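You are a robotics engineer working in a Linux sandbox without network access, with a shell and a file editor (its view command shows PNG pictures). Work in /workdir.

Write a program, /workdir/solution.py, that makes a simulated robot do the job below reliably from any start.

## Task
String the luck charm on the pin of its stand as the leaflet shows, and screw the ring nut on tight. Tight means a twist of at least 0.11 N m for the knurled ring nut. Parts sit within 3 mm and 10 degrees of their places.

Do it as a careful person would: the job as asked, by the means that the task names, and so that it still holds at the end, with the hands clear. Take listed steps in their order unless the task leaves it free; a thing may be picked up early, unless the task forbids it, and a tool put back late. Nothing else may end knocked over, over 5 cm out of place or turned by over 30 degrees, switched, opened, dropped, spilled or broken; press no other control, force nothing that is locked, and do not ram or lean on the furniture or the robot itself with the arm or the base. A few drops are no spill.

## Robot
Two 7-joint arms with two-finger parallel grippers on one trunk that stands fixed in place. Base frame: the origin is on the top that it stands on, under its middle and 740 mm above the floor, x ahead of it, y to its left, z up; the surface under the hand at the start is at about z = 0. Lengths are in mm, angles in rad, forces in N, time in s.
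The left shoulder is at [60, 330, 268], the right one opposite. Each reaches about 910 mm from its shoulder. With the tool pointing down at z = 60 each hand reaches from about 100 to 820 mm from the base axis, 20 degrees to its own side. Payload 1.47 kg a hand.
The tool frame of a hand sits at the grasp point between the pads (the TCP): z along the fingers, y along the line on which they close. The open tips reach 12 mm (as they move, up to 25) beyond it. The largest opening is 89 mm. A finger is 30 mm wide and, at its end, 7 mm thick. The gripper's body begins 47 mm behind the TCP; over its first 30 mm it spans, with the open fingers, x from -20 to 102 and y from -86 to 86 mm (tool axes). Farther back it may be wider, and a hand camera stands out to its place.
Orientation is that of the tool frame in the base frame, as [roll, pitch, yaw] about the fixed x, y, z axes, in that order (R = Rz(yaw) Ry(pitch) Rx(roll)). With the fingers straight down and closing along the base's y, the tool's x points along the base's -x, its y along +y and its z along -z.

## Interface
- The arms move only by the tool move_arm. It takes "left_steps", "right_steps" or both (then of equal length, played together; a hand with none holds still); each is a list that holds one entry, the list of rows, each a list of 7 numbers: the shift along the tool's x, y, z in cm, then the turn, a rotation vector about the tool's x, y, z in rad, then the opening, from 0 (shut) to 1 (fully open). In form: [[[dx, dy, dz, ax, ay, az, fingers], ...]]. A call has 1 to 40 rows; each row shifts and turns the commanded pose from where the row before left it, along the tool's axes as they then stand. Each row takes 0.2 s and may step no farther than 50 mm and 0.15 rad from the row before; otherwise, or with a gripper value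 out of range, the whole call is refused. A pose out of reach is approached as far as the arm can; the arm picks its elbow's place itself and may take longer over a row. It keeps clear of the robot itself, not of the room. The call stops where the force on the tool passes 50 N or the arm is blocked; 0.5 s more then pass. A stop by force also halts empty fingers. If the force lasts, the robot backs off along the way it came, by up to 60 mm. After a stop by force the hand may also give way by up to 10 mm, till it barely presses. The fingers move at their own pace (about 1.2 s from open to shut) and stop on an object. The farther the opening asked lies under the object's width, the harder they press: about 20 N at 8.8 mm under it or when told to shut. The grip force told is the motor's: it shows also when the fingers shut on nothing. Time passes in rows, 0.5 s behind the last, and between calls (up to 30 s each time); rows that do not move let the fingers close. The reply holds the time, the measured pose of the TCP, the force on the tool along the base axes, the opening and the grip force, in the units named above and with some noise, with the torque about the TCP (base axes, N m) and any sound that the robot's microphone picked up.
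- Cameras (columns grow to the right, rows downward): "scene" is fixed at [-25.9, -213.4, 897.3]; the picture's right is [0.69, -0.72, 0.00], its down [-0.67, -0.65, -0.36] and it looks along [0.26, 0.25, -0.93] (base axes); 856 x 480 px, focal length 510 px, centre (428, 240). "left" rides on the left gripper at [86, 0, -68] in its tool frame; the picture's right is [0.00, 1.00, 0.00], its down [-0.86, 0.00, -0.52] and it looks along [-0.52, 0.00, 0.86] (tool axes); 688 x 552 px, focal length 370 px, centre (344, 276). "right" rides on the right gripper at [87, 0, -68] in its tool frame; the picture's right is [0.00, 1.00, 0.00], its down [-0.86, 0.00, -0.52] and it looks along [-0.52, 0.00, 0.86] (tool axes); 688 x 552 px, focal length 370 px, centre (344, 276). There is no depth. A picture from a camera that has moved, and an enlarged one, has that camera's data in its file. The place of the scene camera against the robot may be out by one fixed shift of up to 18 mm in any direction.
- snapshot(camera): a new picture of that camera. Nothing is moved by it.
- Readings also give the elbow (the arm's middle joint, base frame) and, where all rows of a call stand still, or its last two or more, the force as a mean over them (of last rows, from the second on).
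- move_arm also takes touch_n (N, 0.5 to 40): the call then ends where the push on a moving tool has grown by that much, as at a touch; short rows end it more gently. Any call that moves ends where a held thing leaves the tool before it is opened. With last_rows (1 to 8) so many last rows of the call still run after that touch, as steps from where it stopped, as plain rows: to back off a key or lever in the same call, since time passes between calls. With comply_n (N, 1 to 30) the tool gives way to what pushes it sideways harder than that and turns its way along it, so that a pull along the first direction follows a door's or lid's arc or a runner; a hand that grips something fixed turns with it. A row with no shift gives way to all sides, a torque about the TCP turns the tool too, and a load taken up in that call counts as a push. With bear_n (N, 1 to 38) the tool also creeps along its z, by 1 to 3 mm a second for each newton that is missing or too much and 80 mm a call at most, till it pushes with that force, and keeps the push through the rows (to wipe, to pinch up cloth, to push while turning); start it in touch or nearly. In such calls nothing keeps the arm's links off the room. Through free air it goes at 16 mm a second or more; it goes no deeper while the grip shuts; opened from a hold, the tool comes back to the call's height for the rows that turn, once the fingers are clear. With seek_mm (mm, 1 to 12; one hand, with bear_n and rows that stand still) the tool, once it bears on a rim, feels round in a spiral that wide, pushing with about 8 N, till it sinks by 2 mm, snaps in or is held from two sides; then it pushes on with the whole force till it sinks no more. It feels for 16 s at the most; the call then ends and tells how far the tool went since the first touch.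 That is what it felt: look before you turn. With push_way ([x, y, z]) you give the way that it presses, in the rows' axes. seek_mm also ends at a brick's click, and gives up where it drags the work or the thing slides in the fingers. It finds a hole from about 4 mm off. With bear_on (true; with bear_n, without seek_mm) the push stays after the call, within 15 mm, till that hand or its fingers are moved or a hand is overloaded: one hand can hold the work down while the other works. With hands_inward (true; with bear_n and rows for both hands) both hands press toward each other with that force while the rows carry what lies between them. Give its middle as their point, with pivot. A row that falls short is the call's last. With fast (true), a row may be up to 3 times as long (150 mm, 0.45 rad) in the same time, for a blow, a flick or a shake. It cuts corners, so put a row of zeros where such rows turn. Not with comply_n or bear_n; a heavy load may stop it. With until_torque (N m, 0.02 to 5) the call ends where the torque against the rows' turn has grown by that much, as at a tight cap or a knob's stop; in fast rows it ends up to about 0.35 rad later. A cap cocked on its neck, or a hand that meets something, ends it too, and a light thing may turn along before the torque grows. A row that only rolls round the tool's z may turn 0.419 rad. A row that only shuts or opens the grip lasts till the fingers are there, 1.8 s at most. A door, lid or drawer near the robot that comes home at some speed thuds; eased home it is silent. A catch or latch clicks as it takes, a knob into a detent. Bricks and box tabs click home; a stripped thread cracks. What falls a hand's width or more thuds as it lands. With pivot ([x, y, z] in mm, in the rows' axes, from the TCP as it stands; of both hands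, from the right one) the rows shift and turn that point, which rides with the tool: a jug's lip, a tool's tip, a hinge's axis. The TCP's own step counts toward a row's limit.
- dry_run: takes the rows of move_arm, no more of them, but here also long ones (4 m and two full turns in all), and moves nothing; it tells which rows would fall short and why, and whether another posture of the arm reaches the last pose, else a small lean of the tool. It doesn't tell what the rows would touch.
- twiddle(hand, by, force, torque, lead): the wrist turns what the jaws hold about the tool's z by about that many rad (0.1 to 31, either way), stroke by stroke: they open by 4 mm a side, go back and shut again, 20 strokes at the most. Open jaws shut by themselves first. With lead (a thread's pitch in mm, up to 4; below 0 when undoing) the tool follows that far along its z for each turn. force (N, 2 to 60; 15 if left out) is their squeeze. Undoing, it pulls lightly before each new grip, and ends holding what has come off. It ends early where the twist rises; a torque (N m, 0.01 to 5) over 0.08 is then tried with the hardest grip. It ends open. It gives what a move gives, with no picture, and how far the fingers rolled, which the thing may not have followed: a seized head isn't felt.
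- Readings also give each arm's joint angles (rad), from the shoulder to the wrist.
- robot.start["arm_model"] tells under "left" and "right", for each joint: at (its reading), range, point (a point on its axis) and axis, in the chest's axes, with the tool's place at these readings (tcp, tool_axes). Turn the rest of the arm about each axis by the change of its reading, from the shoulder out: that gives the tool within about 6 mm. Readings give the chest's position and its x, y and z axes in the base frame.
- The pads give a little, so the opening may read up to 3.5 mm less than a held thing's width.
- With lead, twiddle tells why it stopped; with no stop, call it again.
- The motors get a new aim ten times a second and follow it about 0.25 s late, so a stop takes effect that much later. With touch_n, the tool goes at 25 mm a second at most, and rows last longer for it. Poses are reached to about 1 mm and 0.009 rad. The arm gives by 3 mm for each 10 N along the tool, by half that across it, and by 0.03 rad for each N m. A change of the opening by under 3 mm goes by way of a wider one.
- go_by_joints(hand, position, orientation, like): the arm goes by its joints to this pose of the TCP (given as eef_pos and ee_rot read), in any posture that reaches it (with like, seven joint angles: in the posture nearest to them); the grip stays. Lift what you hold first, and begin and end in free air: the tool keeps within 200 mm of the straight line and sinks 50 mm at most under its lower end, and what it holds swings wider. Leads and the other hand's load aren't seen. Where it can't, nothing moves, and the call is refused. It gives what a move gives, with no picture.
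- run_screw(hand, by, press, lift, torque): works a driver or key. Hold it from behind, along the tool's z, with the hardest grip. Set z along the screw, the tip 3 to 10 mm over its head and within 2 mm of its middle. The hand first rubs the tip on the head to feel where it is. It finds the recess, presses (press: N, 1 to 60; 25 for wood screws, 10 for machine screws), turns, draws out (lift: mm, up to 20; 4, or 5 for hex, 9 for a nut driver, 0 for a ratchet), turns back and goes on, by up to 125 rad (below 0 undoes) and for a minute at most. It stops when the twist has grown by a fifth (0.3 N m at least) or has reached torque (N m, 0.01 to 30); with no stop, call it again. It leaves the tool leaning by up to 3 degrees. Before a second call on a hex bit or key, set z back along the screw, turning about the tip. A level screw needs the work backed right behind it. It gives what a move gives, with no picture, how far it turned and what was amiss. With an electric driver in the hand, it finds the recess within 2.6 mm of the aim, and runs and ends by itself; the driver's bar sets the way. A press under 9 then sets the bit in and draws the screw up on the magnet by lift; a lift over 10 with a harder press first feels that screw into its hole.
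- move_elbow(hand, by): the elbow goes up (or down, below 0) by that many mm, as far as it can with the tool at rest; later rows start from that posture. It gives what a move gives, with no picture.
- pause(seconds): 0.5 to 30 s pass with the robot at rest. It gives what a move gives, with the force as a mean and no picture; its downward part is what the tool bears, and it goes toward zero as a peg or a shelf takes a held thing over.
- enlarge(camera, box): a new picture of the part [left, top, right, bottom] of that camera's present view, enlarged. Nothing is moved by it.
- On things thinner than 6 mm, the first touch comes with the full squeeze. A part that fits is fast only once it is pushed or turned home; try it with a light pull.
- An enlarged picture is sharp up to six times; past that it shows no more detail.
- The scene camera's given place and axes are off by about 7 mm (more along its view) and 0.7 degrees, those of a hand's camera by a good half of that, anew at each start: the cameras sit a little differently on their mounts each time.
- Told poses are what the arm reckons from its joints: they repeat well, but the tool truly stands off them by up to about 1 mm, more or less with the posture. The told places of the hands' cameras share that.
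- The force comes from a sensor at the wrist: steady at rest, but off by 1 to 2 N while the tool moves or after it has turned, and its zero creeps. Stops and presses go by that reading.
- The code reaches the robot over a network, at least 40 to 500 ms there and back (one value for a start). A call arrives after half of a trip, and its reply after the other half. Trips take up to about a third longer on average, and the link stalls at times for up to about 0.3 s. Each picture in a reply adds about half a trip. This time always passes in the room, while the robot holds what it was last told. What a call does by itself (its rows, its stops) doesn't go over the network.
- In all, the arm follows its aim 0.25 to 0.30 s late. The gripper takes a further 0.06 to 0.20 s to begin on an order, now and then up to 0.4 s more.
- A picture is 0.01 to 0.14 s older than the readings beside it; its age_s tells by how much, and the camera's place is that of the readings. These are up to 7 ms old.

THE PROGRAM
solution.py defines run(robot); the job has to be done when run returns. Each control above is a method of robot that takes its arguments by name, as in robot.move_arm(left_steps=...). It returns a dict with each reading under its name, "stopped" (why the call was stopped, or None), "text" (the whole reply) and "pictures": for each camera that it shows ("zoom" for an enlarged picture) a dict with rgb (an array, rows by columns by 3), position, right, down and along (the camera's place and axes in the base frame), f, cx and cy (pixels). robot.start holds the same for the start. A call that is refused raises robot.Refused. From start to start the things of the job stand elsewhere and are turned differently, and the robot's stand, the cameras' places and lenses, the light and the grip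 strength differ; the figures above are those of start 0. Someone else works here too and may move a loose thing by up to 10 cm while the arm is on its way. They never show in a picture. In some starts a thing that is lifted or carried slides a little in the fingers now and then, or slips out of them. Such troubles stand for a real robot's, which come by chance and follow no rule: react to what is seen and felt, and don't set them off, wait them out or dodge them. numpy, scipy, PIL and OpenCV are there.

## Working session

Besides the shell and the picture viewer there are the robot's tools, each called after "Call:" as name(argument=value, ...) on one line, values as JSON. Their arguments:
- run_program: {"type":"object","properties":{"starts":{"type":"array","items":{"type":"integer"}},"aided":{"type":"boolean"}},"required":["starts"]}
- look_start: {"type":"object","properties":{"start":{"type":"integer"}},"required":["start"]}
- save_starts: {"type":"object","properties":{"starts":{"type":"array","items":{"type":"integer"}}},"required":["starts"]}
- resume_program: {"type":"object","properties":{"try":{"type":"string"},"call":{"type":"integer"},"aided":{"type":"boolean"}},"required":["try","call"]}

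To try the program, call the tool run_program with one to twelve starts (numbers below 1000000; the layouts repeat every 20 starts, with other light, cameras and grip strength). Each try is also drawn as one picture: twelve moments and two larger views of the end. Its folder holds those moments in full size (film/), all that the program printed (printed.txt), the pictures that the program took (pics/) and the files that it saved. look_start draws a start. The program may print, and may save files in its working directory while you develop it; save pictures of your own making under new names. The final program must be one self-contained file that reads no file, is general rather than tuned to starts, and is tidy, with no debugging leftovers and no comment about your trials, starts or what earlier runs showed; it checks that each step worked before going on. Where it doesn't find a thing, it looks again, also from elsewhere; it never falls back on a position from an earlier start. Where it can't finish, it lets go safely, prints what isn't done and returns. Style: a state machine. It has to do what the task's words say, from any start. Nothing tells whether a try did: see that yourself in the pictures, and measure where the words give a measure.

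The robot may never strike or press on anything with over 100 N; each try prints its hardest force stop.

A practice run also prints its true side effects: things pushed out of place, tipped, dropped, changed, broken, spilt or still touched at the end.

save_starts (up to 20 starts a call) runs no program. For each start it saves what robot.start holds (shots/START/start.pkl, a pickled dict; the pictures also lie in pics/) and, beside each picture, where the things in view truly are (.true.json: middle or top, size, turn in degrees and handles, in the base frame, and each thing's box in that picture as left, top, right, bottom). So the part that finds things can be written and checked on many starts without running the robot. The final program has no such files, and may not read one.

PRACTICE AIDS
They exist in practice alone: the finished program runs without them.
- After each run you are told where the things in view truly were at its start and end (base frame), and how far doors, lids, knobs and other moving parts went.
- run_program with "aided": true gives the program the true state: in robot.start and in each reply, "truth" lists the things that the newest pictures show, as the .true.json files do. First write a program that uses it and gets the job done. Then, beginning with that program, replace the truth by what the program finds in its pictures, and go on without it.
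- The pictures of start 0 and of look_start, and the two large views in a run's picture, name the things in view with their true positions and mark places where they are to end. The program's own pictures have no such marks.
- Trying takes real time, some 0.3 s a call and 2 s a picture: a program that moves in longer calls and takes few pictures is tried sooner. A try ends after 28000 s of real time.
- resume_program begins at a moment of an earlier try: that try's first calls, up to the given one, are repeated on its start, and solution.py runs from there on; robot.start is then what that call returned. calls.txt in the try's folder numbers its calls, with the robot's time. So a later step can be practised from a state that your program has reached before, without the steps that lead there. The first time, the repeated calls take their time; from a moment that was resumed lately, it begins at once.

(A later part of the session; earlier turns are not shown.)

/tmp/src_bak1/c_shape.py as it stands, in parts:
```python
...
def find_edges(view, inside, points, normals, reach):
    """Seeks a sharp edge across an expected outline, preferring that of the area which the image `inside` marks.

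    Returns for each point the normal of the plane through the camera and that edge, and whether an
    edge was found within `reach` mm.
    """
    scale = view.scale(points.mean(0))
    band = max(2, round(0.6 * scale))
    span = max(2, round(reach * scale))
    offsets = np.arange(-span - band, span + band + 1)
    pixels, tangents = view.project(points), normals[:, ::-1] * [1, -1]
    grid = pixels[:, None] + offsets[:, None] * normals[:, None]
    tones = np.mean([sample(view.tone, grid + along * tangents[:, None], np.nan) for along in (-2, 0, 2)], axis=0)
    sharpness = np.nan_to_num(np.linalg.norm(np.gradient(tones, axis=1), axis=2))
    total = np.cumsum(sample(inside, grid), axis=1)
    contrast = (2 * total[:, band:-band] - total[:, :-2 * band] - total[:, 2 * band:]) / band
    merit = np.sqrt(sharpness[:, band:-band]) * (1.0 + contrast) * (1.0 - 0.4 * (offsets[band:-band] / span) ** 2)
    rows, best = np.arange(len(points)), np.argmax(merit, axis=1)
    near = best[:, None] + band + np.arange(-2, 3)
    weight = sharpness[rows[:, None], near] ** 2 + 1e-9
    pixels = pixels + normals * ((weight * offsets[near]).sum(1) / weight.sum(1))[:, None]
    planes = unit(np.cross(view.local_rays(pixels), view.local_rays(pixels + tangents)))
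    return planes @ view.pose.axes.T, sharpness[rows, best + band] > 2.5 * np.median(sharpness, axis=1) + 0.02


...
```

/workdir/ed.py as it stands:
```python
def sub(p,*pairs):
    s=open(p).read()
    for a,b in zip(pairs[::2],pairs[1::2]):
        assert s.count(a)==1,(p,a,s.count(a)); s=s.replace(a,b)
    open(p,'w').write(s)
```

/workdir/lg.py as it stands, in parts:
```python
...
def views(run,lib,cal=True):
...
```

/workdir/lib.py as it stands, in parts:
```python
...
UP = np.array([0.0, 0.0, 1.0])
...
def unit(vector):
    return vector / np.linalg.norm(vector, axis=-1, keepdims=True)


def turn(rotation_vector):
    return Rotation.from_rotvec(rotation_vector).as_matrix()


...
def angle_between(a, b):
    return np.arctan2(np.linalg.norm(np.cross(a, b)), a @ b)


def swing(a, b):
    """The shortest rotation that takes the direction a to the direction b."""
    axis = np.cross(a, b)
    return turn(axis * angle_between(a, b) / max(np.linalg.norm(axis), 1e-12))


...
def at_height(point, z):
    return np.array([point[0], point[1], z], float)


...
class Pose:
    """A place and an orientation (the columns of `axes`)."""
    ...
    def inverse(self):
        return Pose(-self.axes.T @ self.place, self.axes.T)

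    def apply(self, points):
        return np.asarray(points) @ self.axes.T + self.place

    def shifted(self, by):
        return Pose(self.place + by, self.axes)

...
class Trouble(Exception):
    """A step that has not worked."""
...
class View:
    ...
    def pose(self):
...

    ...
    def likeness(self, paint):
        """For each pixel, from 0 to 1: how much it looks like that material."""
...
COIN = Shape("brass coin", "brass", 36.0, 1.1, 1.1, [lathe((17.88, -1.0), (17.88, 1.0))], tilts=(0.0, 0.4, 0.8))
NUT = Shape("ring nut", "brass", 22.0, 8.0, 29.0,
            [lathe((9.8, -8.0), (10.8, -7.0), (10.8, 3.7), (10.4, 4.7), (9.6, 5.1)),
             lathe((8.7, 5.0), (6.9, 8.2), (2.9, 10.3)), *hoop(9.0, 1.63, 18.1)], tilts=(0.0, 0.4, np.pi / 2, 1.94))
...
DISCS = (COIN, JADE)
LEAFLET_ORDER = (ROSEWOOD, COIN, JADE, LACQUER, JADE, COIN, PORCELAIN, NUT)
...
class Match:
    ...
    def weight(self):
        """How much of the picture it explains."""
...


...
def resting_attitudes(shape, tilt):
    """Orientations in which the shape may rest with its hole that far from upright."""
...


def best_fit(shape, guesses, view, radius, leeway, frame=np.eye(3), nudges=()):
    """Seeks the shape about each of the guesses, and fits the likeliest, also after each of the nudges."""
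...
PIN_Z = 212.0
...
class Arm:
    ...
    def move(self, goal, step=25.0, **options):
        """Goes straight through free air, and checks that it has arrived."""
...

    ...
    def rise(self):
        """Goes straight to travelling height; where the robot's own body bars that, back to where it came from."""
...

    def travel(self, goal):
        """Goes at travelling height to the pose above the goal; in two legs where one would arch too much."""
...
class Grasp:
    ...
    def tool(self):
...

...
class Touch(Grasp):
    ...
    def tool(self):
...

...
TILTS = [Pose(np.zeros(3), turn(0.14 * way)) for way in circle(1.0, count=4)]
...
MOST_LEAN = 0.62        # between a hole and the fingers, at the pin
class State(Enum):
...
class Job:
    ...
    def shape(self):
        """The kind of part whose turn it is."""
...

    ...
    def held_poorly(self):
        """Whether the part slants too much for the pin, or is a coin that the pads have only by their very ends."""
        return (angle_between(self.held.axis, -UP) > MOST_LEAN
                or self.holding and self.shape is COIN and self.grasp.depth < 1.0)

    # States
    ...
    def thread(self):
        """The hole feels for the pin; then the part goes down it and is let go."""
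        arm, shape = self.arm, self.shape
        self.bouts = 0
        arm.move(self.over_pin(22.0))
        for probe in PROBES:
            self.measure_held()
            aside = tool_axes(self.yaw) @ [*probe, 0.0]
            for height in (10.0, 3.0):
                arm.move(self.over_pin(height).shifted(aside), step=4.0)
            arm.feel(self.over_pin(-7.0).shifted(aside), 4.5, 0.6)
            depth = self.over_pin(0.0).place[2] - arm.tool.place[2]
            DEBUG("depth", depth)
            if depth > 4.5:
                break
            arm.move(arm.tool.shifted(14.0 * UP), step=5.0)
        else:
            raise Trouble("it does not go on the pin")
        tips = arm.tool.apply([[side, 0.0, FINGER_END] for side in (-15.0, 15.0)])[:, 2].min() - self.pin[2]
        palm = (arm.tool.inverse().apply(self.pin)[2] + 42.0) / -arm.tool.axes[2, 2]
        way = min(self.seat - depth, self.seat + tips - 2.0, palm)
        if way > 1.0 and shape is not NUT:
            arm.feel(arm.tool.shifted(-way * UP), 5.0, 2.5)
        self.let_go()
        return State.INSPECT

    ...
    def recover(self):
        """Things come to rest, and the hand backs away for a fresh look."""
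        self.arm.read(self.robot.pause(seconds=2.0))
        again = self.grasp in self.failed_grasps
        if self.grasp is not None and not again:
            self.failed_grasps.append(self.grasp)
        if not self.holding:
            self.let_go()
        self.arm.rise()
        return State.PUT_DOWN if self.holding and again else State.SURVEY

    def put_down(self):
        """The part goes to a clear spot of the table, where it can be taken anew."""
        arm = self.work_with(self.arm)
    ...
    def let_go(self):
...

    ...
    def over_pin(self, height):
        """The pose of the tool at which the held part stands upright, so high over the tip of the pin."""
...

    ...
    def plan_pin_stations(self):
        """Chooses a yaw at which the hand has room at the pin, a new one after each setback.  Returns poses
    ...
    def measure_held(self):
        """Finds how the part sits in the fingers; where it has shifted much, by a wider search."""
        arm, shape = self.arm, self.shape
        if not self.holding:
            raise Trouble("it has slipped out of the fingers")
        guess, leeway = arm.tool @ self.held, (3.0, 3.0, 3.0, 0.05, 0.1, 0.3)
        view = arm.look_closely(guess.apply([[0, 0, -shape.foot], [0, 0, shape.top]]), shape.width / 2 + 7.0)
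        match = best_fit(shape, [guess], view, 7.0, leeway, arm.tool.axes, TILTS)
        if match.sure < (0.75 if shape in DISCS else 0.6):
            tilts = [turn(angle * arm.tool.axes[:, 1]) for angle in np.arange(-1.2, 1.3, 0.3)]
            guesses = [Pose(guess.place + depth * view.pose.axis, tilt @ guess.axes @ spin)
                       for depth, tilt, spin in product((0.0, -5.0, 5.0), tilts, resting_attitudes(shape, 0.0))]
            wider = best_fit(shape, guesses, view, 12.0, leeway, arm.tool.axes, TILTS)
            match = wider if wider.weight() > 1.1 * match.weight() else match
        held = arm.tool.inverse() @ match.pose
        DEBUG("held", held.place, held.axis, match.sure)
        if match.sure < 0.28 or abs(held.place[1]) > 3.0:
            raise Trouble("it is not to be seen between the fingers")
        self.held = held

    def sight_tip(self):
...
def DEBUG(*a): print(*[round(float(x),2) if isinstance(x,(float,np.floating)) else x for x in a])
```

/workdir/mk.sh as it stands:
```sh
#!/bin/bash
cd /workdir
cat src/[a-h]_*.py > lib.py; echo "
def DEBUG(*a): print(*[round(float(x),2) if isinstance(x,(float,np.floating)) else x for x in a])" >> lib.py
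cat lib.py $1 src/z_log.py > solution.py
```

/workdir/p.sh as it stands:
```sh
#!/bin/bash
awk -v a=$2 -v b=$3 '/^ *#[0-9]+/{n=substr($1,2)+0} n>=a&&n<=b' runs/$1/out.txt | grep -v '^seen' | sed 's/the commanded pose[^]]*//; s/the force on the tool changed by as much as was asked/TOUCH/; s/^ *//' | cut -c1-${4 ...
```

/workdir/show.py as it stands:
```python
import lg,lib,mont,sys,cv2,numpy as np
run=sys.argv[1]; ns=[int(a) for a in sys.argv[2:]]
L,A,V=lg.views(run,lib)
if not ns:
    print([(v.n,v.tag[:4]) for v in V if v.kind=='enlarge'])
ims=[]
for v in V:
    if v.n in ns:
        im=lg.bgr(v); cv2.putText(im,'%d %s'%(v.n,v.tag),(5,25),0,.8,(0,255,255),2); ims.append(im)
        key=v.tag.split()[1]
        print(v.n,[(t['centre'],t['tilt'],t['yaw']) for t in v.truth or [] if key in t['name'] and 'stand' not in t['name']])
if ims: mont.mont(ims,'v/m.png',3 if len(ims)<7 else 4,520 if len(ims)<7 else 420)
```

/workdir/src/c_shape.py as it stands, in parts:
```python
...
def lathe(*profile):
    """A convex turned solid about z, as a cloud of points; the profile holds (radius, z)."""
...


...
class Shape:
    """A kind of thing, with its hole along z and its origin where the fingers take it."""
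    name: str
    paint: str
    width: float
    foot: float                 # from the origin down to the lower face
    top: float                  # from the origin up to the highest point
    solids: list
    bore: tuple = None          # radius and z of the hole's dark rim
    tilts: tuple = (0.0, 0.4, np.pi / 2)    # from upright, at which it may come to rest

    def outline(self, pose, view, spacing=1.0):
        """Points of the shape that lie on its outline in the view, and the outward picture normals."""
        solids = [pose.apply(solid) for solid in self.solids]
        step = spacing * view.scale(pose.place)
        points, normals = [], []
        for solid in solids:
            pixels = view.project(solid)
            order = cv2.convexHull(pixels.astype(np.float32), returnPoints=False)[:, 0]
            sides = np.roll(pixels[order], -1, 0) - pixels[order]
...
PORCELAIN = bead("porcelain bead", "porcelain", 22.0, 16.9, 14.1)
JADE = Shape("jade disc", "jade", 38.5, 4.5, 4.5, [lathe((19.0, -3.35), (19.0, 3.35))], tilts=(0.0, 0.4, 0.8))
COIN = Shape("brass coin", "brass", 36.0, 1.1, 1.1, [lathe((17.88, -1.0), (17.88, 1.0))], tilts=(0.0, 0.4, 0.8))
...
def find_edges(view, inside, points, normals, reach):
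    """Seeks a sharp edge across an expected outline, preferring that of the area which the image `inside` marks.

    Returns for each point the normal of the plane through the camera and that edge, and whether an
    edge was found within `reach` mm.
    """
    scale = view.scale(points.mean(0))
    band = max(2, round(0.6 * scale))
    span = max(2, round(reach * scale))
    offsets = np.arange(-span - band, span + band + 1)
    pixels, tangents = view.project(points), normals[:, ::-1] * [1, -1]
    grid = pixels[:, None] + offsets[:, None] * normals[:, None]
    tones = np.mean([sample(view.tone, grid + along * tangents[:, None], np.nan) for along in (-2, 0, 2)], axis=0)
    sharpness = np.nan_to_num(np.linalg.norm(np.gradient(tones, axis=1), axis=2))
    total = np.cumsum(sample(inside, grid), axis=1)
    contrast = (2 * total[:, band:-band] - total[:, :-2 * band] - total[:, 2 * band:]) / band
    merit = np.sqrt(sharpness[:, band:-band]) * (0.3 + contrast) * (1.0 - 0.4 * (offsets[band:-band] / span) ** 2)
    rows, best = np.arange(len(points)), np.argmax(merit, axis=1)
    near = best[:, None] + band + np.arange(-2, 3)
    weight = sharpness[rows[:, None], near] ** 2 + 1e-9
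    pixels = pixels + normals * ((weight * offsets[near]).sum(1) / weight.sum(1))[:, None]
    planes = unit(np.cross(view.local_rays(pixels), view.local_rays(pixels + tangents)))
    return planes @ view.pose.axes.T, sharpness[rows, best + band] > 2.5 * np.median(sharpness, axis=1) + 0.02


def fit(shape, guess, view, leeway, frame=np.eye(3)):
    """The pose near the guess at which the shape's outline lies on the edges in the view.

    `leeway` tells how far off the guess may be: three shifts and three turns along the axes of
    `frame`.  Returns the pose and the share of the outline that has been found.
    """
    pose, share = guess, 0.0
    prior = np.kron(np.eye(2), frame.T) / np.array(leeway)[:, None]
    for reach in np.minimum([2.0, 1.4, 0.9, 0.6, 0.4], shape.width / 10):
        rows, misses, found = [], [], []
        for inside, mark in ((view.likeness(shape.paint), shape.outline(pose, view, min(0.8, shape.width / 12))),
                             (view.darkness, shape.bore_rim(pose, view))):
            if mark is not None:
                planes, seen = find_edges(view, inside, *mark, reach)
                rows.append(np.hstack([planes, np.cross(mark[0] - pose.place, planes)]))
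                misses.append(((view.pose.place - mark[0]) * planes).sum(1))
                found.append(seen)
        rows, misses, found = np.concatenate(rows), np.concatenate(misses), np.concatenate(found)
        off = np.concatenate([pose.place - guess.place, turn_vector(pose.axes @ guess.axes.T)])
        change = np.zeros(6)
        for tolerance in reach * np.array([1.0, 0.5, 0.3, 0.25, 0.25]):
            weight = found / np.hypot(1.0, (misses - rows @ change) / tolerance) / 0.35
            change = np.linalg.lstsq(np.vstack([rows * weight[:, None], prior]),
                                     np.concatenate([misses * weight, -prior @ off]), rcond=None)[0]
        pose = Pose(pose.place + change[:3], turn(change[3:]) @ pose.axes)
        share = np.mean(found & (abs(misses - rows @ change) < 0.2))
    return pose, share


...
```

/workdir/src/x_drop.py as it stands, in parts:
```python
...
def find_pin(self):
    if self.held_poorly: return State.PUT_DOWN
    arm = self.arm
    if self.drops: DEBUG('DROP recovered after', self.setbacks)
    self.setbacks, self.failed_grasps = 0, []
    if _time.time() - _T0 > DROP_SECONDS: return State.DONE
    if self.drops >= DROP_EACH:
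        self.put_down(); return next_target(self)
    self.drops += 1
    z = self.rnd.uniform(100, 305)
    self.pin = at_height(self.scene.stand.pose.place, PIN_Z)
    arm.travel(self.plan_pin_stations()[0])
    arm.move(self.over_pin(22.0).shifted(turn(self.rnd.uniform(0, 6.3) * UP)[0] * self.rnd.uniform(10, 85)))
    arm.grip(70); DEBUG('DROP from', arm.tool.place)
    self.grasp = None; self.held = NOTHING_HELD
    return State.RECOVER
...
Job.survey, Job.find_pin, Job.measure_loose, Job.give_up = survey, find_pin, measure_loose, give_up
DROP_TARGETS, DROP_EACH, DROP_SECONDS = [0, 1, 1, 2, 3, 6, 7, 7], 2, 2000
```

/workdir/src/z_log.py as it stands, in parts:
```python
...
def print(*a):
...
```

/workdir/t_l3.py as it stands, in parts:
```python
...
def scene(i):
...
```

```bash
cd /workdir && python3 - <<'E'
from ed import sub
sub('src/c_shape.py','* (0.3 + contrast) *','* (1.0 + contrast) *',
'''    tilts: tuple = (0.0, 0.4, np.pi / 2)    # from upright, at which it may come to rest
''','''    tilts: tuple = (0.0, 0.4, np.pi / 2)    # from upright, at which it may come to rest
    vividness: float = 1.0      # how well its colour alone tells its outline
''',
'[lathe((19.0, -3.35), (19.0, 3.35))], tilts=(0.0, 0.4, 0.8))','[lathe((19.0, -3.35), (19.0, 3.35))], tilts=(0.0, 0.4, 0.8),\n             vividness=3.3)',
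'''        rows, misses, found = [], [], []
        for inside, mark in ((view.likeness(shape.paint), shape''','''        rows, misses, found = [], [], []
        for inside, mark in ((painted, shape''',
'''    pose, share = guess, 0.0
''','''    pose, share = guess, 0.0
    painted = shape.vividness * view.likeness(shape.paint)
''')
E
./mk.sh; awk '/STATE PICK rose/{c++} c==1' runs/019_start47/out.txt | grep -E "enlarge|held|depth|PIN|expected" | head -24| cut -c1-200; awk '/STATE APPROACH ring/{c++} c>=1' runs/019_start26/out.txt | grep -E "enlarge|held|depth|PIN|expected|STATE|Setb|grasp|^ring" | cut -c1-160
```

```text
   #43 enlarge {'camera': 'right'} 
expected [-10.86   0.57  23.75] [-0.29 -0.   -0.96]
   #46 enlarge {'camera': 'right'} 
held [-11.65  -0.36  24.77] [-0.35 -0.   -0.94] 0.47
STATE FIND_PIN rosewood bead
   #53 enlarge {'camera': 'right'} 
   #55 enlarge {'camera': 'right'} 
PIN [ 189.71 -124.54  211.39] 0.1
   #57 enlarge {'camera': 'right'} 
held [-12.94  -0.41  29.95] [-0.27 -0.01 -0.96] 0.47
depth 1.72
   #63 enlarge {'camera': 'right'} 
held [-13.87  -0.43  30.79] [-0.25  0.09 -0.96] 0.45
depth 1.96
   #69 enlarge {'camera': 'right'} 
held [-13.12  -0.37  29.55] [-0.26  0.   -0.97] 0.46
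depth 1.2
   #75 enlarge {'camera': 'right'} 
held [-12.82  -0.07  29.62] [-0.24 -0.01 -0.97] 0.45
depth 3.0
   #81 enlarge {'camera': 'right'} 
held [-13.01  -0.04  29.13] [-0.22 -0.01 -0.97] 0.47
depth 1.89
   #87 enlarge {'camera': 'right'} 
STATE APPROACH ring nut
grasp Gright [ 452. -210.    8.] 3.14 0.0 -7 0.0 6.2 0.51
   #330 enlarge {'camera': 'right'} 
   #332 enlarge {'camera': 'right'} 
grasp Gright [ 450.8  -209.32   11.22] 3.14 0.0 -10 0.0 9.0 1.36
   #339 enlarge {'camera': 'right'} 
   #341 enlarge {'camera': 'right'} 
STATE PICK ring nut
   #346 enlarge {'camera': 'right'} 
expected [-10.3    0.33  16.21] [ 0.44 -0.01 -0.9 ]
   #349 enlarge {'camera': 'right'} 
held [-6.03  3.66 13.5 ] [ 0.45 -0.07 -0.89] 0.42
Setback with the ring nut in PICK: it is not to be seen between the fingers
STATE RECOVER ring nut
STATE SURVEY ring nut
ring nut 0.21 [ 296. -252.    0.]
STATE FIND_PIN ring nut
   #381 596s go_by_joints r 0  [449.3, -113.1, 305.4] F [-1.3, 0.5, -0.2] T -0.05 w 11.8 0.1 [ 0.3 -0.3  0.1  2.2  0.3  1.1 -1.1] ['heard: thud, thud', 'stopped
Setback with the ring nut in FIND_PIN: the right arm was stopped (right hand): the held thing left the tool; the commanded pose is now the measured one
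STATE RECOVER ring nut
STATE SURVEY ring nut
ring nut 0.91 [ 526. -398.    0.]
STATE APPROACH ring nut
grasp Gright [ 526. -398.    8.] -2.09 0.0 0 0.0 6.2 0.0
   #415 enlarge {'camera': 'right'} 
   #417 enlarge {'camera': 'right'} 
grasp Gright [ 523.81 -398.05   10.81] -2.36 -0.5 7 0.0 5.89 3.12
   #424 enlarge {'camera': 'right'} 
   #426 enlarge {'camera': 'right'} 
STATE PICK ring nut
   #431 enlarge {'camera': 'right'} 
expected [ 6.73  0.42 19.56] [ 0.88 -0.05 -0.48]
Setback with the ring nut in PICK: it has slipped out of the fingers
STATE RECOVER ring nut
STATE SURVEY ring nut
ring nut 0.88 [ 524. -392.    0.]
ring nut 0.89 [406. 172.   0.]
STATE APPROACH ring nut
grasp Gright [ 524. -392.    8.] -2.09 0.0 0 0.0 6.2 0.0
   #497 enlarge {'camera': 'right'} 
   #499 enlarge {'camera': 'right'} 
grasp Gright [ 521.69 -391.54   10.83] 0.92 0.6 -7 0.0 5.47 3.36
   #506 enlarge {'camera': 'right'} 
   #508 enlarge {'camera': 'right'} 
STATE PICK ring nut
   #513 enlarge {'camera': 'right'} 
expected [-6.94  0.62 19.97] [-0.81 -0.1  -0.58]
   #516 enlarge {'camera': 'right'} 
held [-6.97  0.62 20.52] [-0.82  0.   -0.57] 0.75
STATE FIND_PIN ring nut
STATE PUT_DOWN ring nut
STATE APPROACH ring nut
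grasp Gright [ 499.91 -350.69    8.  ] -2.09 0.0 0 0.0 6.2 0.0
   #530 enlarge {'camera': 'right'} 
   #532 enlarge {'camera': 'right'} 
STATE PICK ring nut
   #537 enlarge {'camera': 'right'} 
expected [-0.08 -0.67 19.1 ] [-0.01 -0.   -1.  ]
   #540 enlarge {'camera': 'right'} 
held [-0.43  0.05 20.01] [-0. -0. -1.] 0.79
STATE FIND_PIN ring nut
   #547 enlarge {'camera': 'right'} 
   #549 enlarge {'camera': 'right'} 
PIN [341.62  39.49 211.02] 0.1
STATE THREAD ring nut
   #551 enlarge {'camera': 'right'} 
held [-0.31 -0.07 20.35] [-0.01 -0.   -1.  ] 0.84
depth 5.96
STATE INSPECT ring nut
   #557 enlarge {'camera': 'right'} 
STATE TIGHTEN ring nut
   #566 enlarge {'camera': 'right'} 
STATE WITHDRAW ring nut
```

```bash
cd /workdir && python3 show.py 019_start47 43 46 57 && cp v/m.png v/m1.png && python3 show.py 019_start26 332 341 346 349 426 431 && python3 -c "
import cv2,numpy as np
cv2.imwrite('v/m.png',np.vstack([cv2.imread('v/m1.png'),cv2.imread('v/m.png')]))"; ./p.sh 019_start26 343 352 150;  ./p.sh 019_start26 428 436 150; ./p.sh 019_start47 44 52 150
```

```text
43 [([77.0, -17.0, 9.0], 0, -108.0)]
46 [([77.0, -17.0, 34.0], 0, -108.0)]
57 [([189.0, -125.0, 240.0], 4, -72.0)]
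332 [([456.0, -209.0, 21.0], 25, -77.0)]
341 [([456.0, -209.0, 21.0], 25, -77.0)]
346 [([456.0, -209.0, 21.0], 25, -77.0)]
349 [([458.0, -209.0, 46.0], 25, -78.0)]
426 [([531.0, -390.0, 11.0], 90, 138.0)]
431 [([531.0, -390.0, 11.0], 90, 138.0)]
#343 533s move_arm r 2  [462.0, -209.3, 71.2] F [0.1, 0.0, -0.2] T 0.01 w 33.4 0.1 [ 0.2  0.1  0.1  2.4 -0.   0.6  0.3] 
#344 535s move_arm r 3 {'touch_n': 7.0} [461.5, -210.1, 34.5] F [-0.2, 0.0, 0.2] T 0.0 w 33.4 0.1 [ 0.2  0.2  0.1  2.4 -0.   0.5  0.3] 
#345 537s move_arm r 7 {'touch_n': 4.0} [461.4, -209.4, 27.6] F [-0.1, 0.3, 0.1] T 0.0 w 33.4 0.0 [ 0.2  0.2  0.1  2.4 -0.   0.5  0.3] 
#346 enlarge {'camera': 'right'} 
#347 539s move_arm r 1  [462.0, -208.9, 27.7] F [-0.2, -0.6, 0.4] T 0.0 w 21.7 25.4 [ 0.2  0.2  0.1  2.4 -0.   0.5  0.3] 
expected [-10.3    0.33  16.21] [ 0.44 -0.01 -0.9 ]
#348 541s move_arm r 8  [462.5, -209.0, 52.6] F [0.1, 0.0, -0.5] T 0.0 w 21.7 25.9 [ 0.2  0.2  0.1  2.4 -0.   0.6  0.3] 
#349 enlarge {'camera': 'right'} 
held [-6.03  3.66 13.5 ] [ 0.45 -0.07 -0.89] 0.42
Setback with the ring nut in PICK: it is not to be seen between the fingers
STATE RECOVER ring nut
#350 546s pause r 0 {'seconds': 2.0} [462.4, -209.0, 52.4] F [0.3, 0.0, -0.7] T 0.0 w 21.7 25.8 [ 0.2  0.2  0.1  2.4 -0.   0.6  0.3] 
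#351 549s move_arm r 12  [461.1, -209.4, 305.6] F [0.2, -0.1, -0.7] T 0.01 w 21.7 25.8 [ 0.2 -0.2  0.1  2.   0.   1.3  0.3] 
STATE SURVEY ring nut
#352 553s go_by_joints r 0  [300.0, -330.4, 304.5] F [-0.7, -0.3, 0.3] T -0.02 w 21.7 25.5 [-0.1 -0.6 -0.   2.3  0.1  1.7 -2.6] 

#428 688s move_arm r 2  [526.0, -395.7, 73.9] F [0.2, 0.0, 0.0] T -0.01 w 33.4 0.1 [ 0.   0.5 -0.   1.9 -0.4  1.2 -0.6] 
#429 691s move_arm r 3 {'touch_n': 7.0} [525.6, -396.3, 37.8] F [0.2, 0.1, 0.6] T 0.0 w 33.4 0.0 [ 0.   0.5 -0.   1.9 -0.4  1.1 -0.5] 
#430 693s move_arm r 7 {'touch_n': 4.0} [525.9, -396.7, 30.8] F [0.1, -0.1, -0.6] T -0.01 w 33.4 0.0 [ 0.   0.6 -0.   1.9 -0.4  1.1 -0.5] 
#431 enlarge {'camera': 'right'} 
#432 695s move_arm r 1  [526.0, -395.5, 31.2] F [0.5, -0.2, -0.4] T -0.03 w 21.7 25.7 [ 0.   0.6 -0.   1.9 -0.4  1.1 -0.5] 
expected [ 6.73  0.42 19.56] [ 0.88 -0.05 -0.48]
#433 697s move_arm r 8  [526.6, -395.7, 56.0] F [0.1, -0.5, -0.3] T -0.03 w 11.8 0.0 [ 0.   0.5 -0.   1.9 -0.4  1.2 -0.6] 
Setback with the ring nut in PICK: it has slipped out of the fingers
STATE RECOVER ring nut
#434 700s pause r 0 {'seconds': 2.0} [526.6, -395.7, 55.9] F [0.0, -0.6, -0.3] T -0.04 w 11.8 0.1 [ 0.   0.5 -0.   1.9 -0.4  1.2 -0.6] 
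#435 701s move_arm r 1  [526.6, -395.7, 55.9] F [0.1, -0.5, -0.5] T -0.04 w 33.4 0.1 [ 0.   0.5 -0.   1.9 -0.4  1.2 -0.6] 
#436 704s move_arm r 11  [525.2, -395.0, 304.7] F [-0.2, -0.1, -0.3] T -0.01 w 33.4 0.0 [ 0.   0.3  0.   1.5 -0.3  1.8 -0.7] 
STATE SURVEY ring nut

#44 78s move_arm r 1  [94.7, -21.3, 28.5] F [-0.4, -0.5, 1.6] T -0.01 w 23.6 23.0 [-0.2 -0.7  1.6  2.7  1.3  1.   0.6] 
expected [-10.86   0.57  23.75] [-0.29 -0.   -0.96]
#45 81s move_arm r 8  [94.1, -21.5, 53.3] F [-0.4, -0.1, 0.2] T -0.01 w 23.6 22.7 [-0.  -0.7  1.4  2.7  1.2  1.1  0.7] 
#46 enlarge {'camera': 'right'} 
held [-11.65  -0.36  24.77] [-0.35 -0.   -0.94] 0.47
STATE FIND_PIN rosewood bead
#47 dry_run  every row is in reach
#48 dry_run  every row is in reach
#49 dry_run  every row is in reach
#50 85s move_arm r 12  [95.1, -21.0, 305.9] F [-0.3, 0.3, 0.4] T 0.01 w 23.2 21.9 [ 0.2 -0.9  0.7  2.3  0.8  1.8  0.9] 
#51 87s go_by_joints r 0  [225.3, -163.5, 305.0] F [-0.7, 0.1, 0.0] T 0.02 w 22.9 26.0 [ 0.2 -0.6  0.3  2.3  0.2  1.8  0.1] 
#52 88s move_arm r 3  [225.0, -163.9, 261.6] F [-0.8, 0.2, 0.2] T 0.02 w 22.9 25.8 [ 0.2 -0.6  0.4  2.4  0.2  1.7  0.1] 
```

View /workdir/v/m.png

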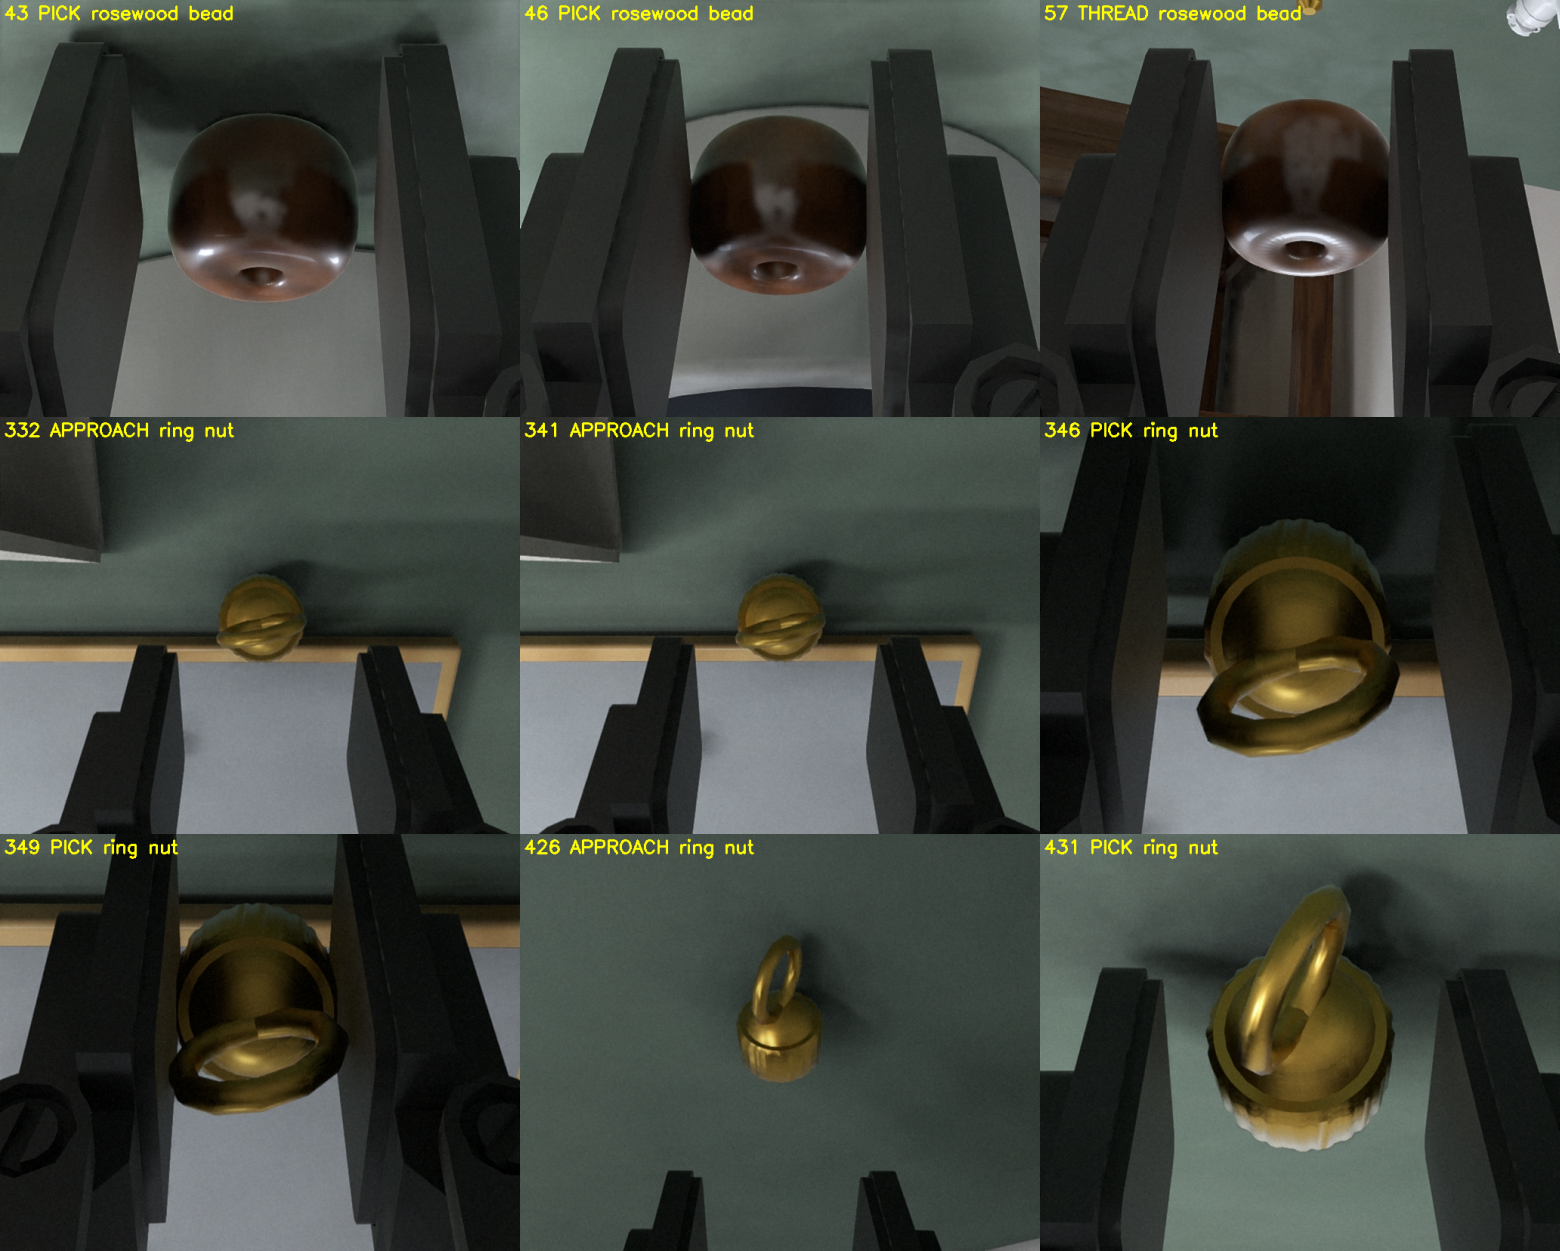

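```bash
cd /workdir && python3 - <<'E'
from ed import sub
sub('src/g_job.py',
'''        """Whether the part slants too much for the pin, or is a coin that the pads have only by their very ends."""
        return (angle_between(self.held.axis, -UP) > MOST_LEAN
                or self.holding and self.shape is COIN and self.grasp.depth < 1.0)
''','''        """Whether the part slants too much for the pin, or the pads have it only by their very ends."""
        return self.holding and (angle_between(self.held.axis, -UP) > MOST_LEAN or self.grasp.depth < 1.0)
''',
'''            guesses = [Pose(guess.place + depth * view.pose.axis, tilt @ guess.axes @ spin)
                       for depth, tilt, spin in product((0.0, -5.0, 5.0), tilts, resting_attitudes(shape, 0.0))]
            wider = best_fit(shape, guesses, view, 12.0, leeway, arm.tool.axes, TILTS)
            match = wider if wider.weight() > 1.1 * match.weight() else match
        held = arm.tool.inverse() @ match.pose
        DEBUG("held", held.place, held.axis, match.sure)
        if match.sure < 0.28 or abs(held.place[1]) > 3.0:
            raise Trouble("it is not to be seen between the fingers")
        self.held = held
''','''            depths = (0.0, -5.0, 5.0) if shape in DISCS else (0.0,)
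            guesses = [Pose(guess.place + depth * view.pose.axis, tilt @ guess.axes @ spin)
                       for depth, tilt, spin in product(depths, tilts, resting_attitudes(shape, 0.0))]
            wider = best_fit(shape, guesses, view, 12.0, leeway, arm.tool.axes, TILTS)
            match = wider if merit(wider) > 1.1 * merit(match) else match
        DEBUG("held", (arm.tool.inverse() @ match.pose).place, (arm.tool.inverse() @ match.pose).axis, match.sure)
        if not merit(match):
            raise Trouble("it is not to be seen between the fingers")
        self.held = arm.tool.inverse() @ match.pose
''',
'''        arm, shape = self.arm, self.shape
        if not self.holding:
            raise Trouble("it has slipped''','''        def merit(found):
            between_pads = abs(arm.tool.inverse().apply(found.pose.place)[1]) < 3.0
            return found.weight() if between_pads and found.sure > 0.28 else 0.0

        arm, shape = self.arm, self.shape
        if not self.holding:
            raise Trouble("it has slipped''',
'''        if not self.holding:
            self.let_go()
        self.arm.rise()
        return State.PUT_DOWN if self.holding and again else State.SURVEY
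''','''        if not self.holding:
            self.let_go()
        elif not (self.offered or again):
            return State.PUT_DOWN
        self.arm.rise()
        return State.PUT_DOWN if self.holding and again else State.SURVEY
''')
E
./mk.sh; cat > t_h.py <<'E'
import lg,lib,sys,re,numpy as np
from lib import *
run=sys.argv[1]; L,A,V=lg.views(run,lib); V={v.n:v for v in V}
SH={s.name:s for s in LEAFLET_ORDER}
class J(Job):
    holding=True; shape=None
    def __init__(s): pass
class B: pass
j=J(); j.arm=B(); j.shape=NUT; v=V[349]; j.arm.tool=v.tool; j.arm.look_closely=lambda *a:v
for s in np.arange(0,3.1,.5):
  j.held=Pose(np.array([-10.3,.33,16.21]),swing(UP,unit(np.array([.44,-.01,-.9])))@turn(s*UP))
  try: j.measure_held()
  except Trouble as e: print(e)
E
python3 t_h.py 019_start26
```

```text
held [-12.84   0.4   15.61] [ 0.69 -0.04 -0.72] 0.62
held [-13.97   0.24  16.8 ] [ 0.68  0.05 -0.73] 0.62
held [-12.86   0.35  15.7 ] [ 0.69 -0.02 -0.73] 0.63
held [-12.86   0.35  15.7 ] [ 0.69 -0.02 -0.73] 0.62
held [-12.86   0.33  15.65] [ 0.67 -0.01 -0.75] 0.62
held [-12.59   0.4   15.34] [ 0.69 -0.04 -0.72] 0.59
held [-13.66   0.26  16.35] [ 0.66  0.04 -0.75] 0.61
```

```bash
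cd /workdir && python3 - <<'E'
from ed import sub
sub('src/x_drop.py',
'''    self.pin = at_height(self.scene.stand.pose.place, PIN_Z)
    arm.travel(self.plan_pin_stations()[0])
    arm.move(self.over_pin(22.0).shifted(turn(self.rnd.uniform(0, 6.3) * UP)[0] * self.rnd.uniform(10, 85)))
''','''    arm.move(Pose(at_height(arm.tool.place, z), turn(self.rnd.uniform(0, .15) * turn(self.rnd.uniform(0, 6.3) * UP)[0]) @ arm.tool.axes))
''','[0, 1, 1, 2, 3, 6, 7, 7], 2, 2000','[0, 1, 1, 1, 2, 3, 6, 7, 7], 2, 2000')
E
./mk.sh src/x_drop.py
```

```text
(no output)
```

Call:
run_program(starts=[1,4,6,7,10,13], aided=true)

```text
start 1: the program ran to its end; ended at 1823 s after 824 calls; force stops 0; side effects: none; picture: runs/020_start1/film.png
truly, at the start (base frame, mm): stringing stand middle [210.0, -61.0, 106.0], turned -95.0 degrees; rosewood bead middle [332.0, -105.0, 9.0], turned 30.0 degrees; large brass coin middle [235.0, -200.0, 19.0], turned -90.0 degrees; jade disc middle [305.0, -200.0, 23.0], turned -90.0 degrees; lacquer bead middle [264.0, 266.0, 13.0], turned -35.0 degrees; jade disc middle [305.0, -275.0, 23.0], turned -90.0 degrees; large brass coin middle [235.0, -275.0, 19.0], turned -90.0 degrees; porcelain bead middle [272.0, 121.0, 17.0], turned -115.0 degrees; knurled ring nut middle [162.0, -214.0, 19.0], turned -85.0 degrees; luck charm leaflet middle [474.0, -68.0, 133.0], turned -91.0 degrees; amber bead middle [307.0, 82.0, 18.0], turned -89.0 degrees; bead board middle [270.0, 146.0, 4.0], turned -89.0 degrees; coin board middle [270.0, -265.0, 11.0], turned -90.0 degrees; onyx bead middle [234.0, 210.0, 17.0], turned -89.0 degrees
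truly, at the end (base frame, mm): stringing stand middle [210.0, -61.0, 106.0], turned -95.0 degrees; rosewood bead middle [332.0, -105.0, 9.0], turned 30.0 degrees; large brass coin middle [280.0, -375.0, 6.0], turned -87.0 degrees; jade disc middle [305.0, -200.0, 23.0], turned -90.0 degrees; lacquer bead middle [264.0, 266.0, 13.0], turned -35.0 degrees; jade disc middle [305.0, -275.0, 23.0], turned -90.0 degrees; large brass coin middle [282.0, -322.0, 9.0], turned -67.0 degrees; porcelain bead middle [272.0, 121.0, 17.0], turned -115.0 degrees; knurled ring nut middle [185.0, -181.0, 9.0], turned -23.0 degrees; coin board middle [270.0, -265.0, 11.0], turned -90.0 degrees; red t-shirt middle [149.0, 707.0, 43.0], its own corners (two of the hem, then the upper outer ends) [[68.0, 719.0, 7.0], [157.0, 734.0, 6.0], [168.0, 607.0, 6.0], [95.0, 783.0, 7.0]], the middle of its top edge [237.0, 647.0, 7.0], 16% lying open; luck charm leaflet middle [474.0, -68.0, 133.0], turned -91.0 degrees; bamboo washing basket middle [50.0, 700.0, 38.0], turned -90.0 degrees; onyx bead middle [234.0, 210.0, 17.0], turned -89.0 degrees

start 4: the program ran to its end; ended at 1487 s after 813 calls; force stops 0; side effects: ch coin is still touched; picture: runs/020_start4/film.png
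truly, at the start (base frame, mm): stringing stand middle [239.0, -16.0, 106.0], turned -96.0 degrees; rosewood bead middle [204.0, 208.0, 17.0], turned -104.0 degrees; large brass coin middle [235.0, -150.0, 19.0], turned -90.0 degrees; jade disc middle [305.0, -150.0, 23.0], turned -90.0 degrees; lacquer bead middle [297.0, 263.0, 21.0], turned -119.0 degrees; jade disc middle [305.0, -225.0, 23.0], turned -90.0 degrees; large brass coin middle [235.0, -225.0, 19.0], turned -90.0 degrees; porcelain bead middle [349.0, 75.0, 9.0], turned 36.0 degrees; knurled ring nut middle [353.0, -2.0, 19.0], turned -69.0 degrees; luck charm leaflet middle [480.0, -15.0, 133.0], turned -90.0 degrees; amber bead middle [301.0, 165.0, 18.0], turned -77.0 degrees; coin board middle [270.0, -215.0, 11.0], turned -90.0 degrees; bead board middle [253.0, 221.0, 4.0], turned -77.0 degrees; onyx bead middle [204.0, 277.0, 17.0], turned -77.0 degrees
truly, at the end (base frame, mm): stringing stand middle [239.0, -16.0, 106.0], turned -96.0 degrees; rosewood bead middle [498.0, 311.0, 9.0], turned 102.0 degrees; large brass coin middle [189.0, -154.0, 32.0], turned -23.0 degrees; jade disc middle [111.0, -110.0, 5.0], turned -156.0 degrees; lacquer bead middle [297.0, 263.0, 21.0], turned -119.0 degrees; jade disc middle [305.0, -227.0, 23.0], turned -89.0 degrees; large brass coin middle [236.0, -228.0, 19.0], turned -89.0 degrees; porcelain bead middle [349.0, 75.0, 9.0], turned 36.0 degrees; knurled ring nut middle [353.0, -2.0, 19.0], turned -69.0 degrees; coin board middle [271.0, -218.0, 11.0], turned -89.0 degrees; luck charm leaflet middle [480.0, -15.0, 133.0], turned -90.0 degrees; amber bead middle [301.0, 164.0, 18.0], turned -77.0 degrees; bead board middle [253.0, 221.0, 4.0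], turned -77.0 degrees; onyx bead middle [204.0, 277.0, 17.0], turned -77.0 degrees; bamboo washing basket middle [50.0, 750.0, 38.0], turned -90.0 degrees

start 6: the program ran to its end; ended at 1350 s after 958 calls; force stops 0; side effects: ch coin is still touched; picture: runs/020_start6/film.png
truly, at the start (base frame, mm): stringing stand middle [341.0, 40.0, 106.0], turned -91.0 degrees; rosewood bead middle [264.0, -95.0, 9.0], turned -38.0 degrees; large brass coin middle [335.0, -100.0, 19.0], turned -90.0 degrees; jade disc middle [405.0, -100.0, 23.0], turned -90.0 degrees; lacquer bead middle [241.0, 234.0, 13.0], turned -103.0 degrees; jade disc middle [405.0, -175.0, 23.0], turned -90.0 degrees; large brass coin middle [335.0, -175.0, 19.0], turned -90.0 degrees; porcelain bead middle [473.0, 326.0, 9.0], turned 143.0 degrees; knurled ring nut middle [456.0, -209.0, 21.0], turned -78.0 degrees; coin board middle [370.0, -165.0, 11.0], turned -90.0 degrees; amber bead middle [405.0, 170.0, 18.0], turned -90.0 degrees; luck charm leaflet middle [569.0, 39.0, 133.0], turned -92.0 degrees; bead board middle [370.0, 235.0, 4.0], turned -90.0 degrees; onyx bead middle [335.0, 300.0, 17.0], turned -90.0 degrees
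truly, at the end (base frame, mm): stringing stand middle [341.0, 40.0, 106.0], turned -91.0 degrees; rosewood bead middle [82.0, -111.0, 9.0], turned -122.0 degrees; large brass coin middle [352.0, -99.0, 41.0], turned -90.0 degrees; jade disc middle [405.0, -100.0, 23.0], turned -90.0 degrees; lacquer bead middle [241.0, 234.0, 13.0], turned -103.0 degrees; jade disc middle [405.0, -175.0, 23.0], turned -90.0 degrees; large brass coin middle [335.0, -175.0, 19.0], turned -90.0 degrees; porcelain bead middle [473.0, 326.0, 9.0], turned 143.0 degrees; knurled ring nut middle [683.0, -380.0, 8.0], turned -141.0 degrees; coin board middle [370.0, -165.0, 11.0], turned -90.0 degrees; luck charm leaflet middle [569.0, 39.0, 133.0], turned -92.0 degrees; amber bead middle [405.0, 170.0, 18.0], turned -90.0 degrees; bead board middle [370.0, 235.0, 4.0], turned -90.0 degrees; onyx bead middle [335.0, 300.0, 17.0], turned -90.0 degrees; red t-shirt middle [249.0, 807.0, 43.0], its own corners (two of the hem, then the upper outer ends) [[168.0, 819.0, 7.0], [257.0, 834.0, 6.0], [268.0, 707.0, 6.0], [195.0, 883.0, 7.0]], the middle of its top edge [337.0, 747.0, 7.0], 16% lying open; bamboo washing basket middle [150.0, 800.0, 38.0], turned -90.0 degrees

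start 7: the program ran to its end; ended at 1767 s after 754 calls; force stops 9, the hardest at 78 N; side effects: none; picture: runs/020_start7/film.png
truly, at the start (base frame, mm): stringing stand middle [189.0, -124.0, 106.0], turned -93.0 degrees; large brass coin middle [185.0, -250.0, 19.0], turned -90.0 degrees; jade disc middle [255.0, -250.0, 23.0], turned -90.0 degrees; lacquer bead middle [337.0, 164.0, 13.0], turned 123.0 degrees; jade disc middle [255.0, -325.0, 23.0], turned -90.0 degrees; large brass coin middle [185.0, -325.0, 19.0], turned -90.0 degrees; porcelain bead middle [317.0, 248.0, 9.0], turned -9.0 degrees; knurled ring nut middle [272.0, -403.0, 27.0], turned 141.0 degrees; luck charm leaflet middle [419.0, -108.0, 133.0], turned -91.0 degrees; amber bead middle [238.0, 34.0, 18.0], turned -90.0 degrees; bead board middle [203.0, 99.0, 4.0], turned -90.0 degrees; coin board middle [220.0, -315.0, 11.0], turned -90.0 degrees; onyx bead middle [168.0, 164.0, 17.0], turned -90.0 degrees
truly, at the end (base frame, mm): stringing stand middle [189.0, -124.0, 106.0], turned -93.0 degrees; rosewood bead middle [77.0, -17.0, 9.0], turned -108.0 degrees; large brass coin middle [185.0, -233.0, 17.0], turned -94.0 degrees; jade disc middle [252.0, -246.0, 23.0], turned -90.0 degrees; lacquer bead middle [403.0, 134.0, 13.0], turned 73.0 degrees; jade disc middle [251.0, -321.0, 23.0], turned -90.0 degrees; large brass coin middle [182.0, -321.0, 19.0], turned -90.0 degrees; porcelain bead middle [317.0, 248.0, 9.0], turned -9.0 degrees; knurled ring nut middle [269.0, -399.0, 27.0], turned 141.0 degrees; onyx bead middle [168.0, 164.0, 17.0], turned -90.0 degrees; bead board middle [203.0, 99.0, 4.0], turned -90.0 degrees; amber bead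 middle [238.0, 34.0, 18.0], turned -90.0 degrees; coin board middle [217.0, -311.0, 11.0], turned -90.0 degrees; luck charm leaflet middle [419.0, -108.0, 133.0], turned -91.0 degrees

start 10: the program ran to its end; ended at 1451 s after 728 calls; force stops 0; side effects: ch coin is still touched; picture: runs/020_start10/film.png
truly, at the start (base frame, mm): stringing stand middle [152.0, -15.0, 106.0], turned 18.0 degrees; rosewood bead middle [165.0, 300.0, 9.0], turned 19.0 degrees; large brass coin middle [185.0, -150.0, 19.0], turned -90.0 degrees; jade disc middle [255.0, -150.0, 23.0], turned -90.0 degrees; lacquer bead middle [207.0, 386.0, 13.0], turned 40.0 degrees; jade disc middle [255.0, -225.0, 23.0], turned -90.0 degrees; large brass coin middle [185.0, -225.0, 19.0], turned -90.0 degrees; porcelain bead middle [305.0, 320.0, 9.0], turned 79.0 degrees; knurled ring nut middle [139.0, -203.0, 19.0], turned 102.0 degrees; luck charm leaflet middle [415.0, -10.0, 133.0], turned -91.0 degrees; amber bead middle [255.0, 120.0, 18.0], turned -90.0 degrees; coin board middle [220.0, -215.0, 11.0], turned -90.0 degrees; bead board middle [220.0, 185.0, 4.0], turned -90.0 degrees; onyx bead middle [185.0, 250.0, 17.0], turned -90.0 degrees
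truly, at the end (base frame, mm): stringing stand middle [152.0, -15.0, 106.0], turned 18.0 degrees; rosewood bead middle [165.0, 300.0, 9.0], turned 19.0 degrees; large brass coin middle [269.0, -111.0, 32.0], turned -17.0 degrees; jade disc middle [252.0, -153.0, 23.0], turned -88.0 degrees; lacquer bead middle [207.0, 386.0, 13.0], turned 40.0 degrees; jade disc middle [255.0, -228.0, 23.0], turned -88.0 degrees; large brass coin middle [185.0, -231.0, 19.0], turned -88.0 degrees; porcelain bead middle [305.0, 320.0, 9.0], turned 79.0 degrees; knurled ring nut middle [138.0, -203.0, 19.0], turned 102.0 degrees; coin board middle [219.0, -220.0, 11.0], turned -88.0 degrees; luck charm leaflet middle [415.0, -10.0, 133.0], turned -91.0 degrees; amber bead middle [255.0, 120.0, 18.0], turned -90.0 degrees; bead board middle [220.0, 185.0, 4.0], turned -90.0 degrees; onyx bead middle [185.0, 250.0, 17.0], turned -90.0 degrees; red t-shirt middle [99.0, 757.0, 43.0], its own corners (two of the hem, then the upper outer ends) [[18.0, 769.0, 7.0], [107.0, 784.0, 6.0], [118.0, 657.0, 6.0], [45.0, 833.0, 7.0]], the middle of its top edge [187.0, 697.0, 7.0], 16% lying open

start 13: the program ran to its end; ended at 1518 s after 723 calls; force stops 0; side effects: ch nut is still touched; ch nut was dropped, not set down; picture: runs/020_start13/film.png
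truly, at the start (base frame, mm): stringing stand middle [167.0, -71.0, 106.0], turned -85.0 degrees; rosewood bead middle [106.0, 62.0, 9.0], turned -131.0 degrees; large brass coin middle [185.0, -200.0, 19.0], turned -90.0 degrees; jade disc middle [255.0, -200.0, 23.0], turned -90.0 degrees; jade disc middle [255.0, -275.0, 23.0], turned -90.0 degrees; large brass coin middle [185.0, -275.0, 19.0], turned -90.0 degrees; porcelain bead middle [300.0, -86.0, 9.0], turned -90.0 degrees; knurled ring nut middle [292.0, -129.0, 19.0], turned -55.0 degrees; luck charm leaflet middle [426.0, -53.0, 133.0], turned -89.0 degrees; amber bead middle [256.0, 79.0, 18.0], turned -94.0 degrees; coin board middle [220.0, -265.0, 11.0], turned -90.0 degrees; bead board middle [225.0, 146.0, 4.0], turned -94.0 degrees
truly, at the end (base frame, mm): stringing stand middle [167.0, -71.0, 106.0], turned -85.0 degrees; rosewood bead middle [321.0, 280.0, 9.0], turned -85.0 degrees; large brass coin middle [185.0, -200.0, 19.0], turned -90.0 degrees; jade disc middle [255.0, -200.0, 23.0], turned -90.0 degrees; lacquer bead middle [222.0, 270.0, 13.0], turned -139.0 degrees; jade disc middle [255.0, -275.0, 23.0], turned -90.0 degrees; large brass coin middle [185.0, -275.0, 19.0], turned -90.0 degrees; porcelain bead middle [300.0, -86.0, 9.0], turned -90.0 degrees; knurled ring nut middle [380.0, -494.0, 43.0], turned 155.0 degrees; coin board middle [220.0, -265.0, 11.0], turned -90.0 degrees; luck charm leaflet middle [427.0, -53.0, 133.0], turned -89.0 degrees; onyx bead middle [194.0, 213.0, 17.0], turned -94.0 degrees
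```

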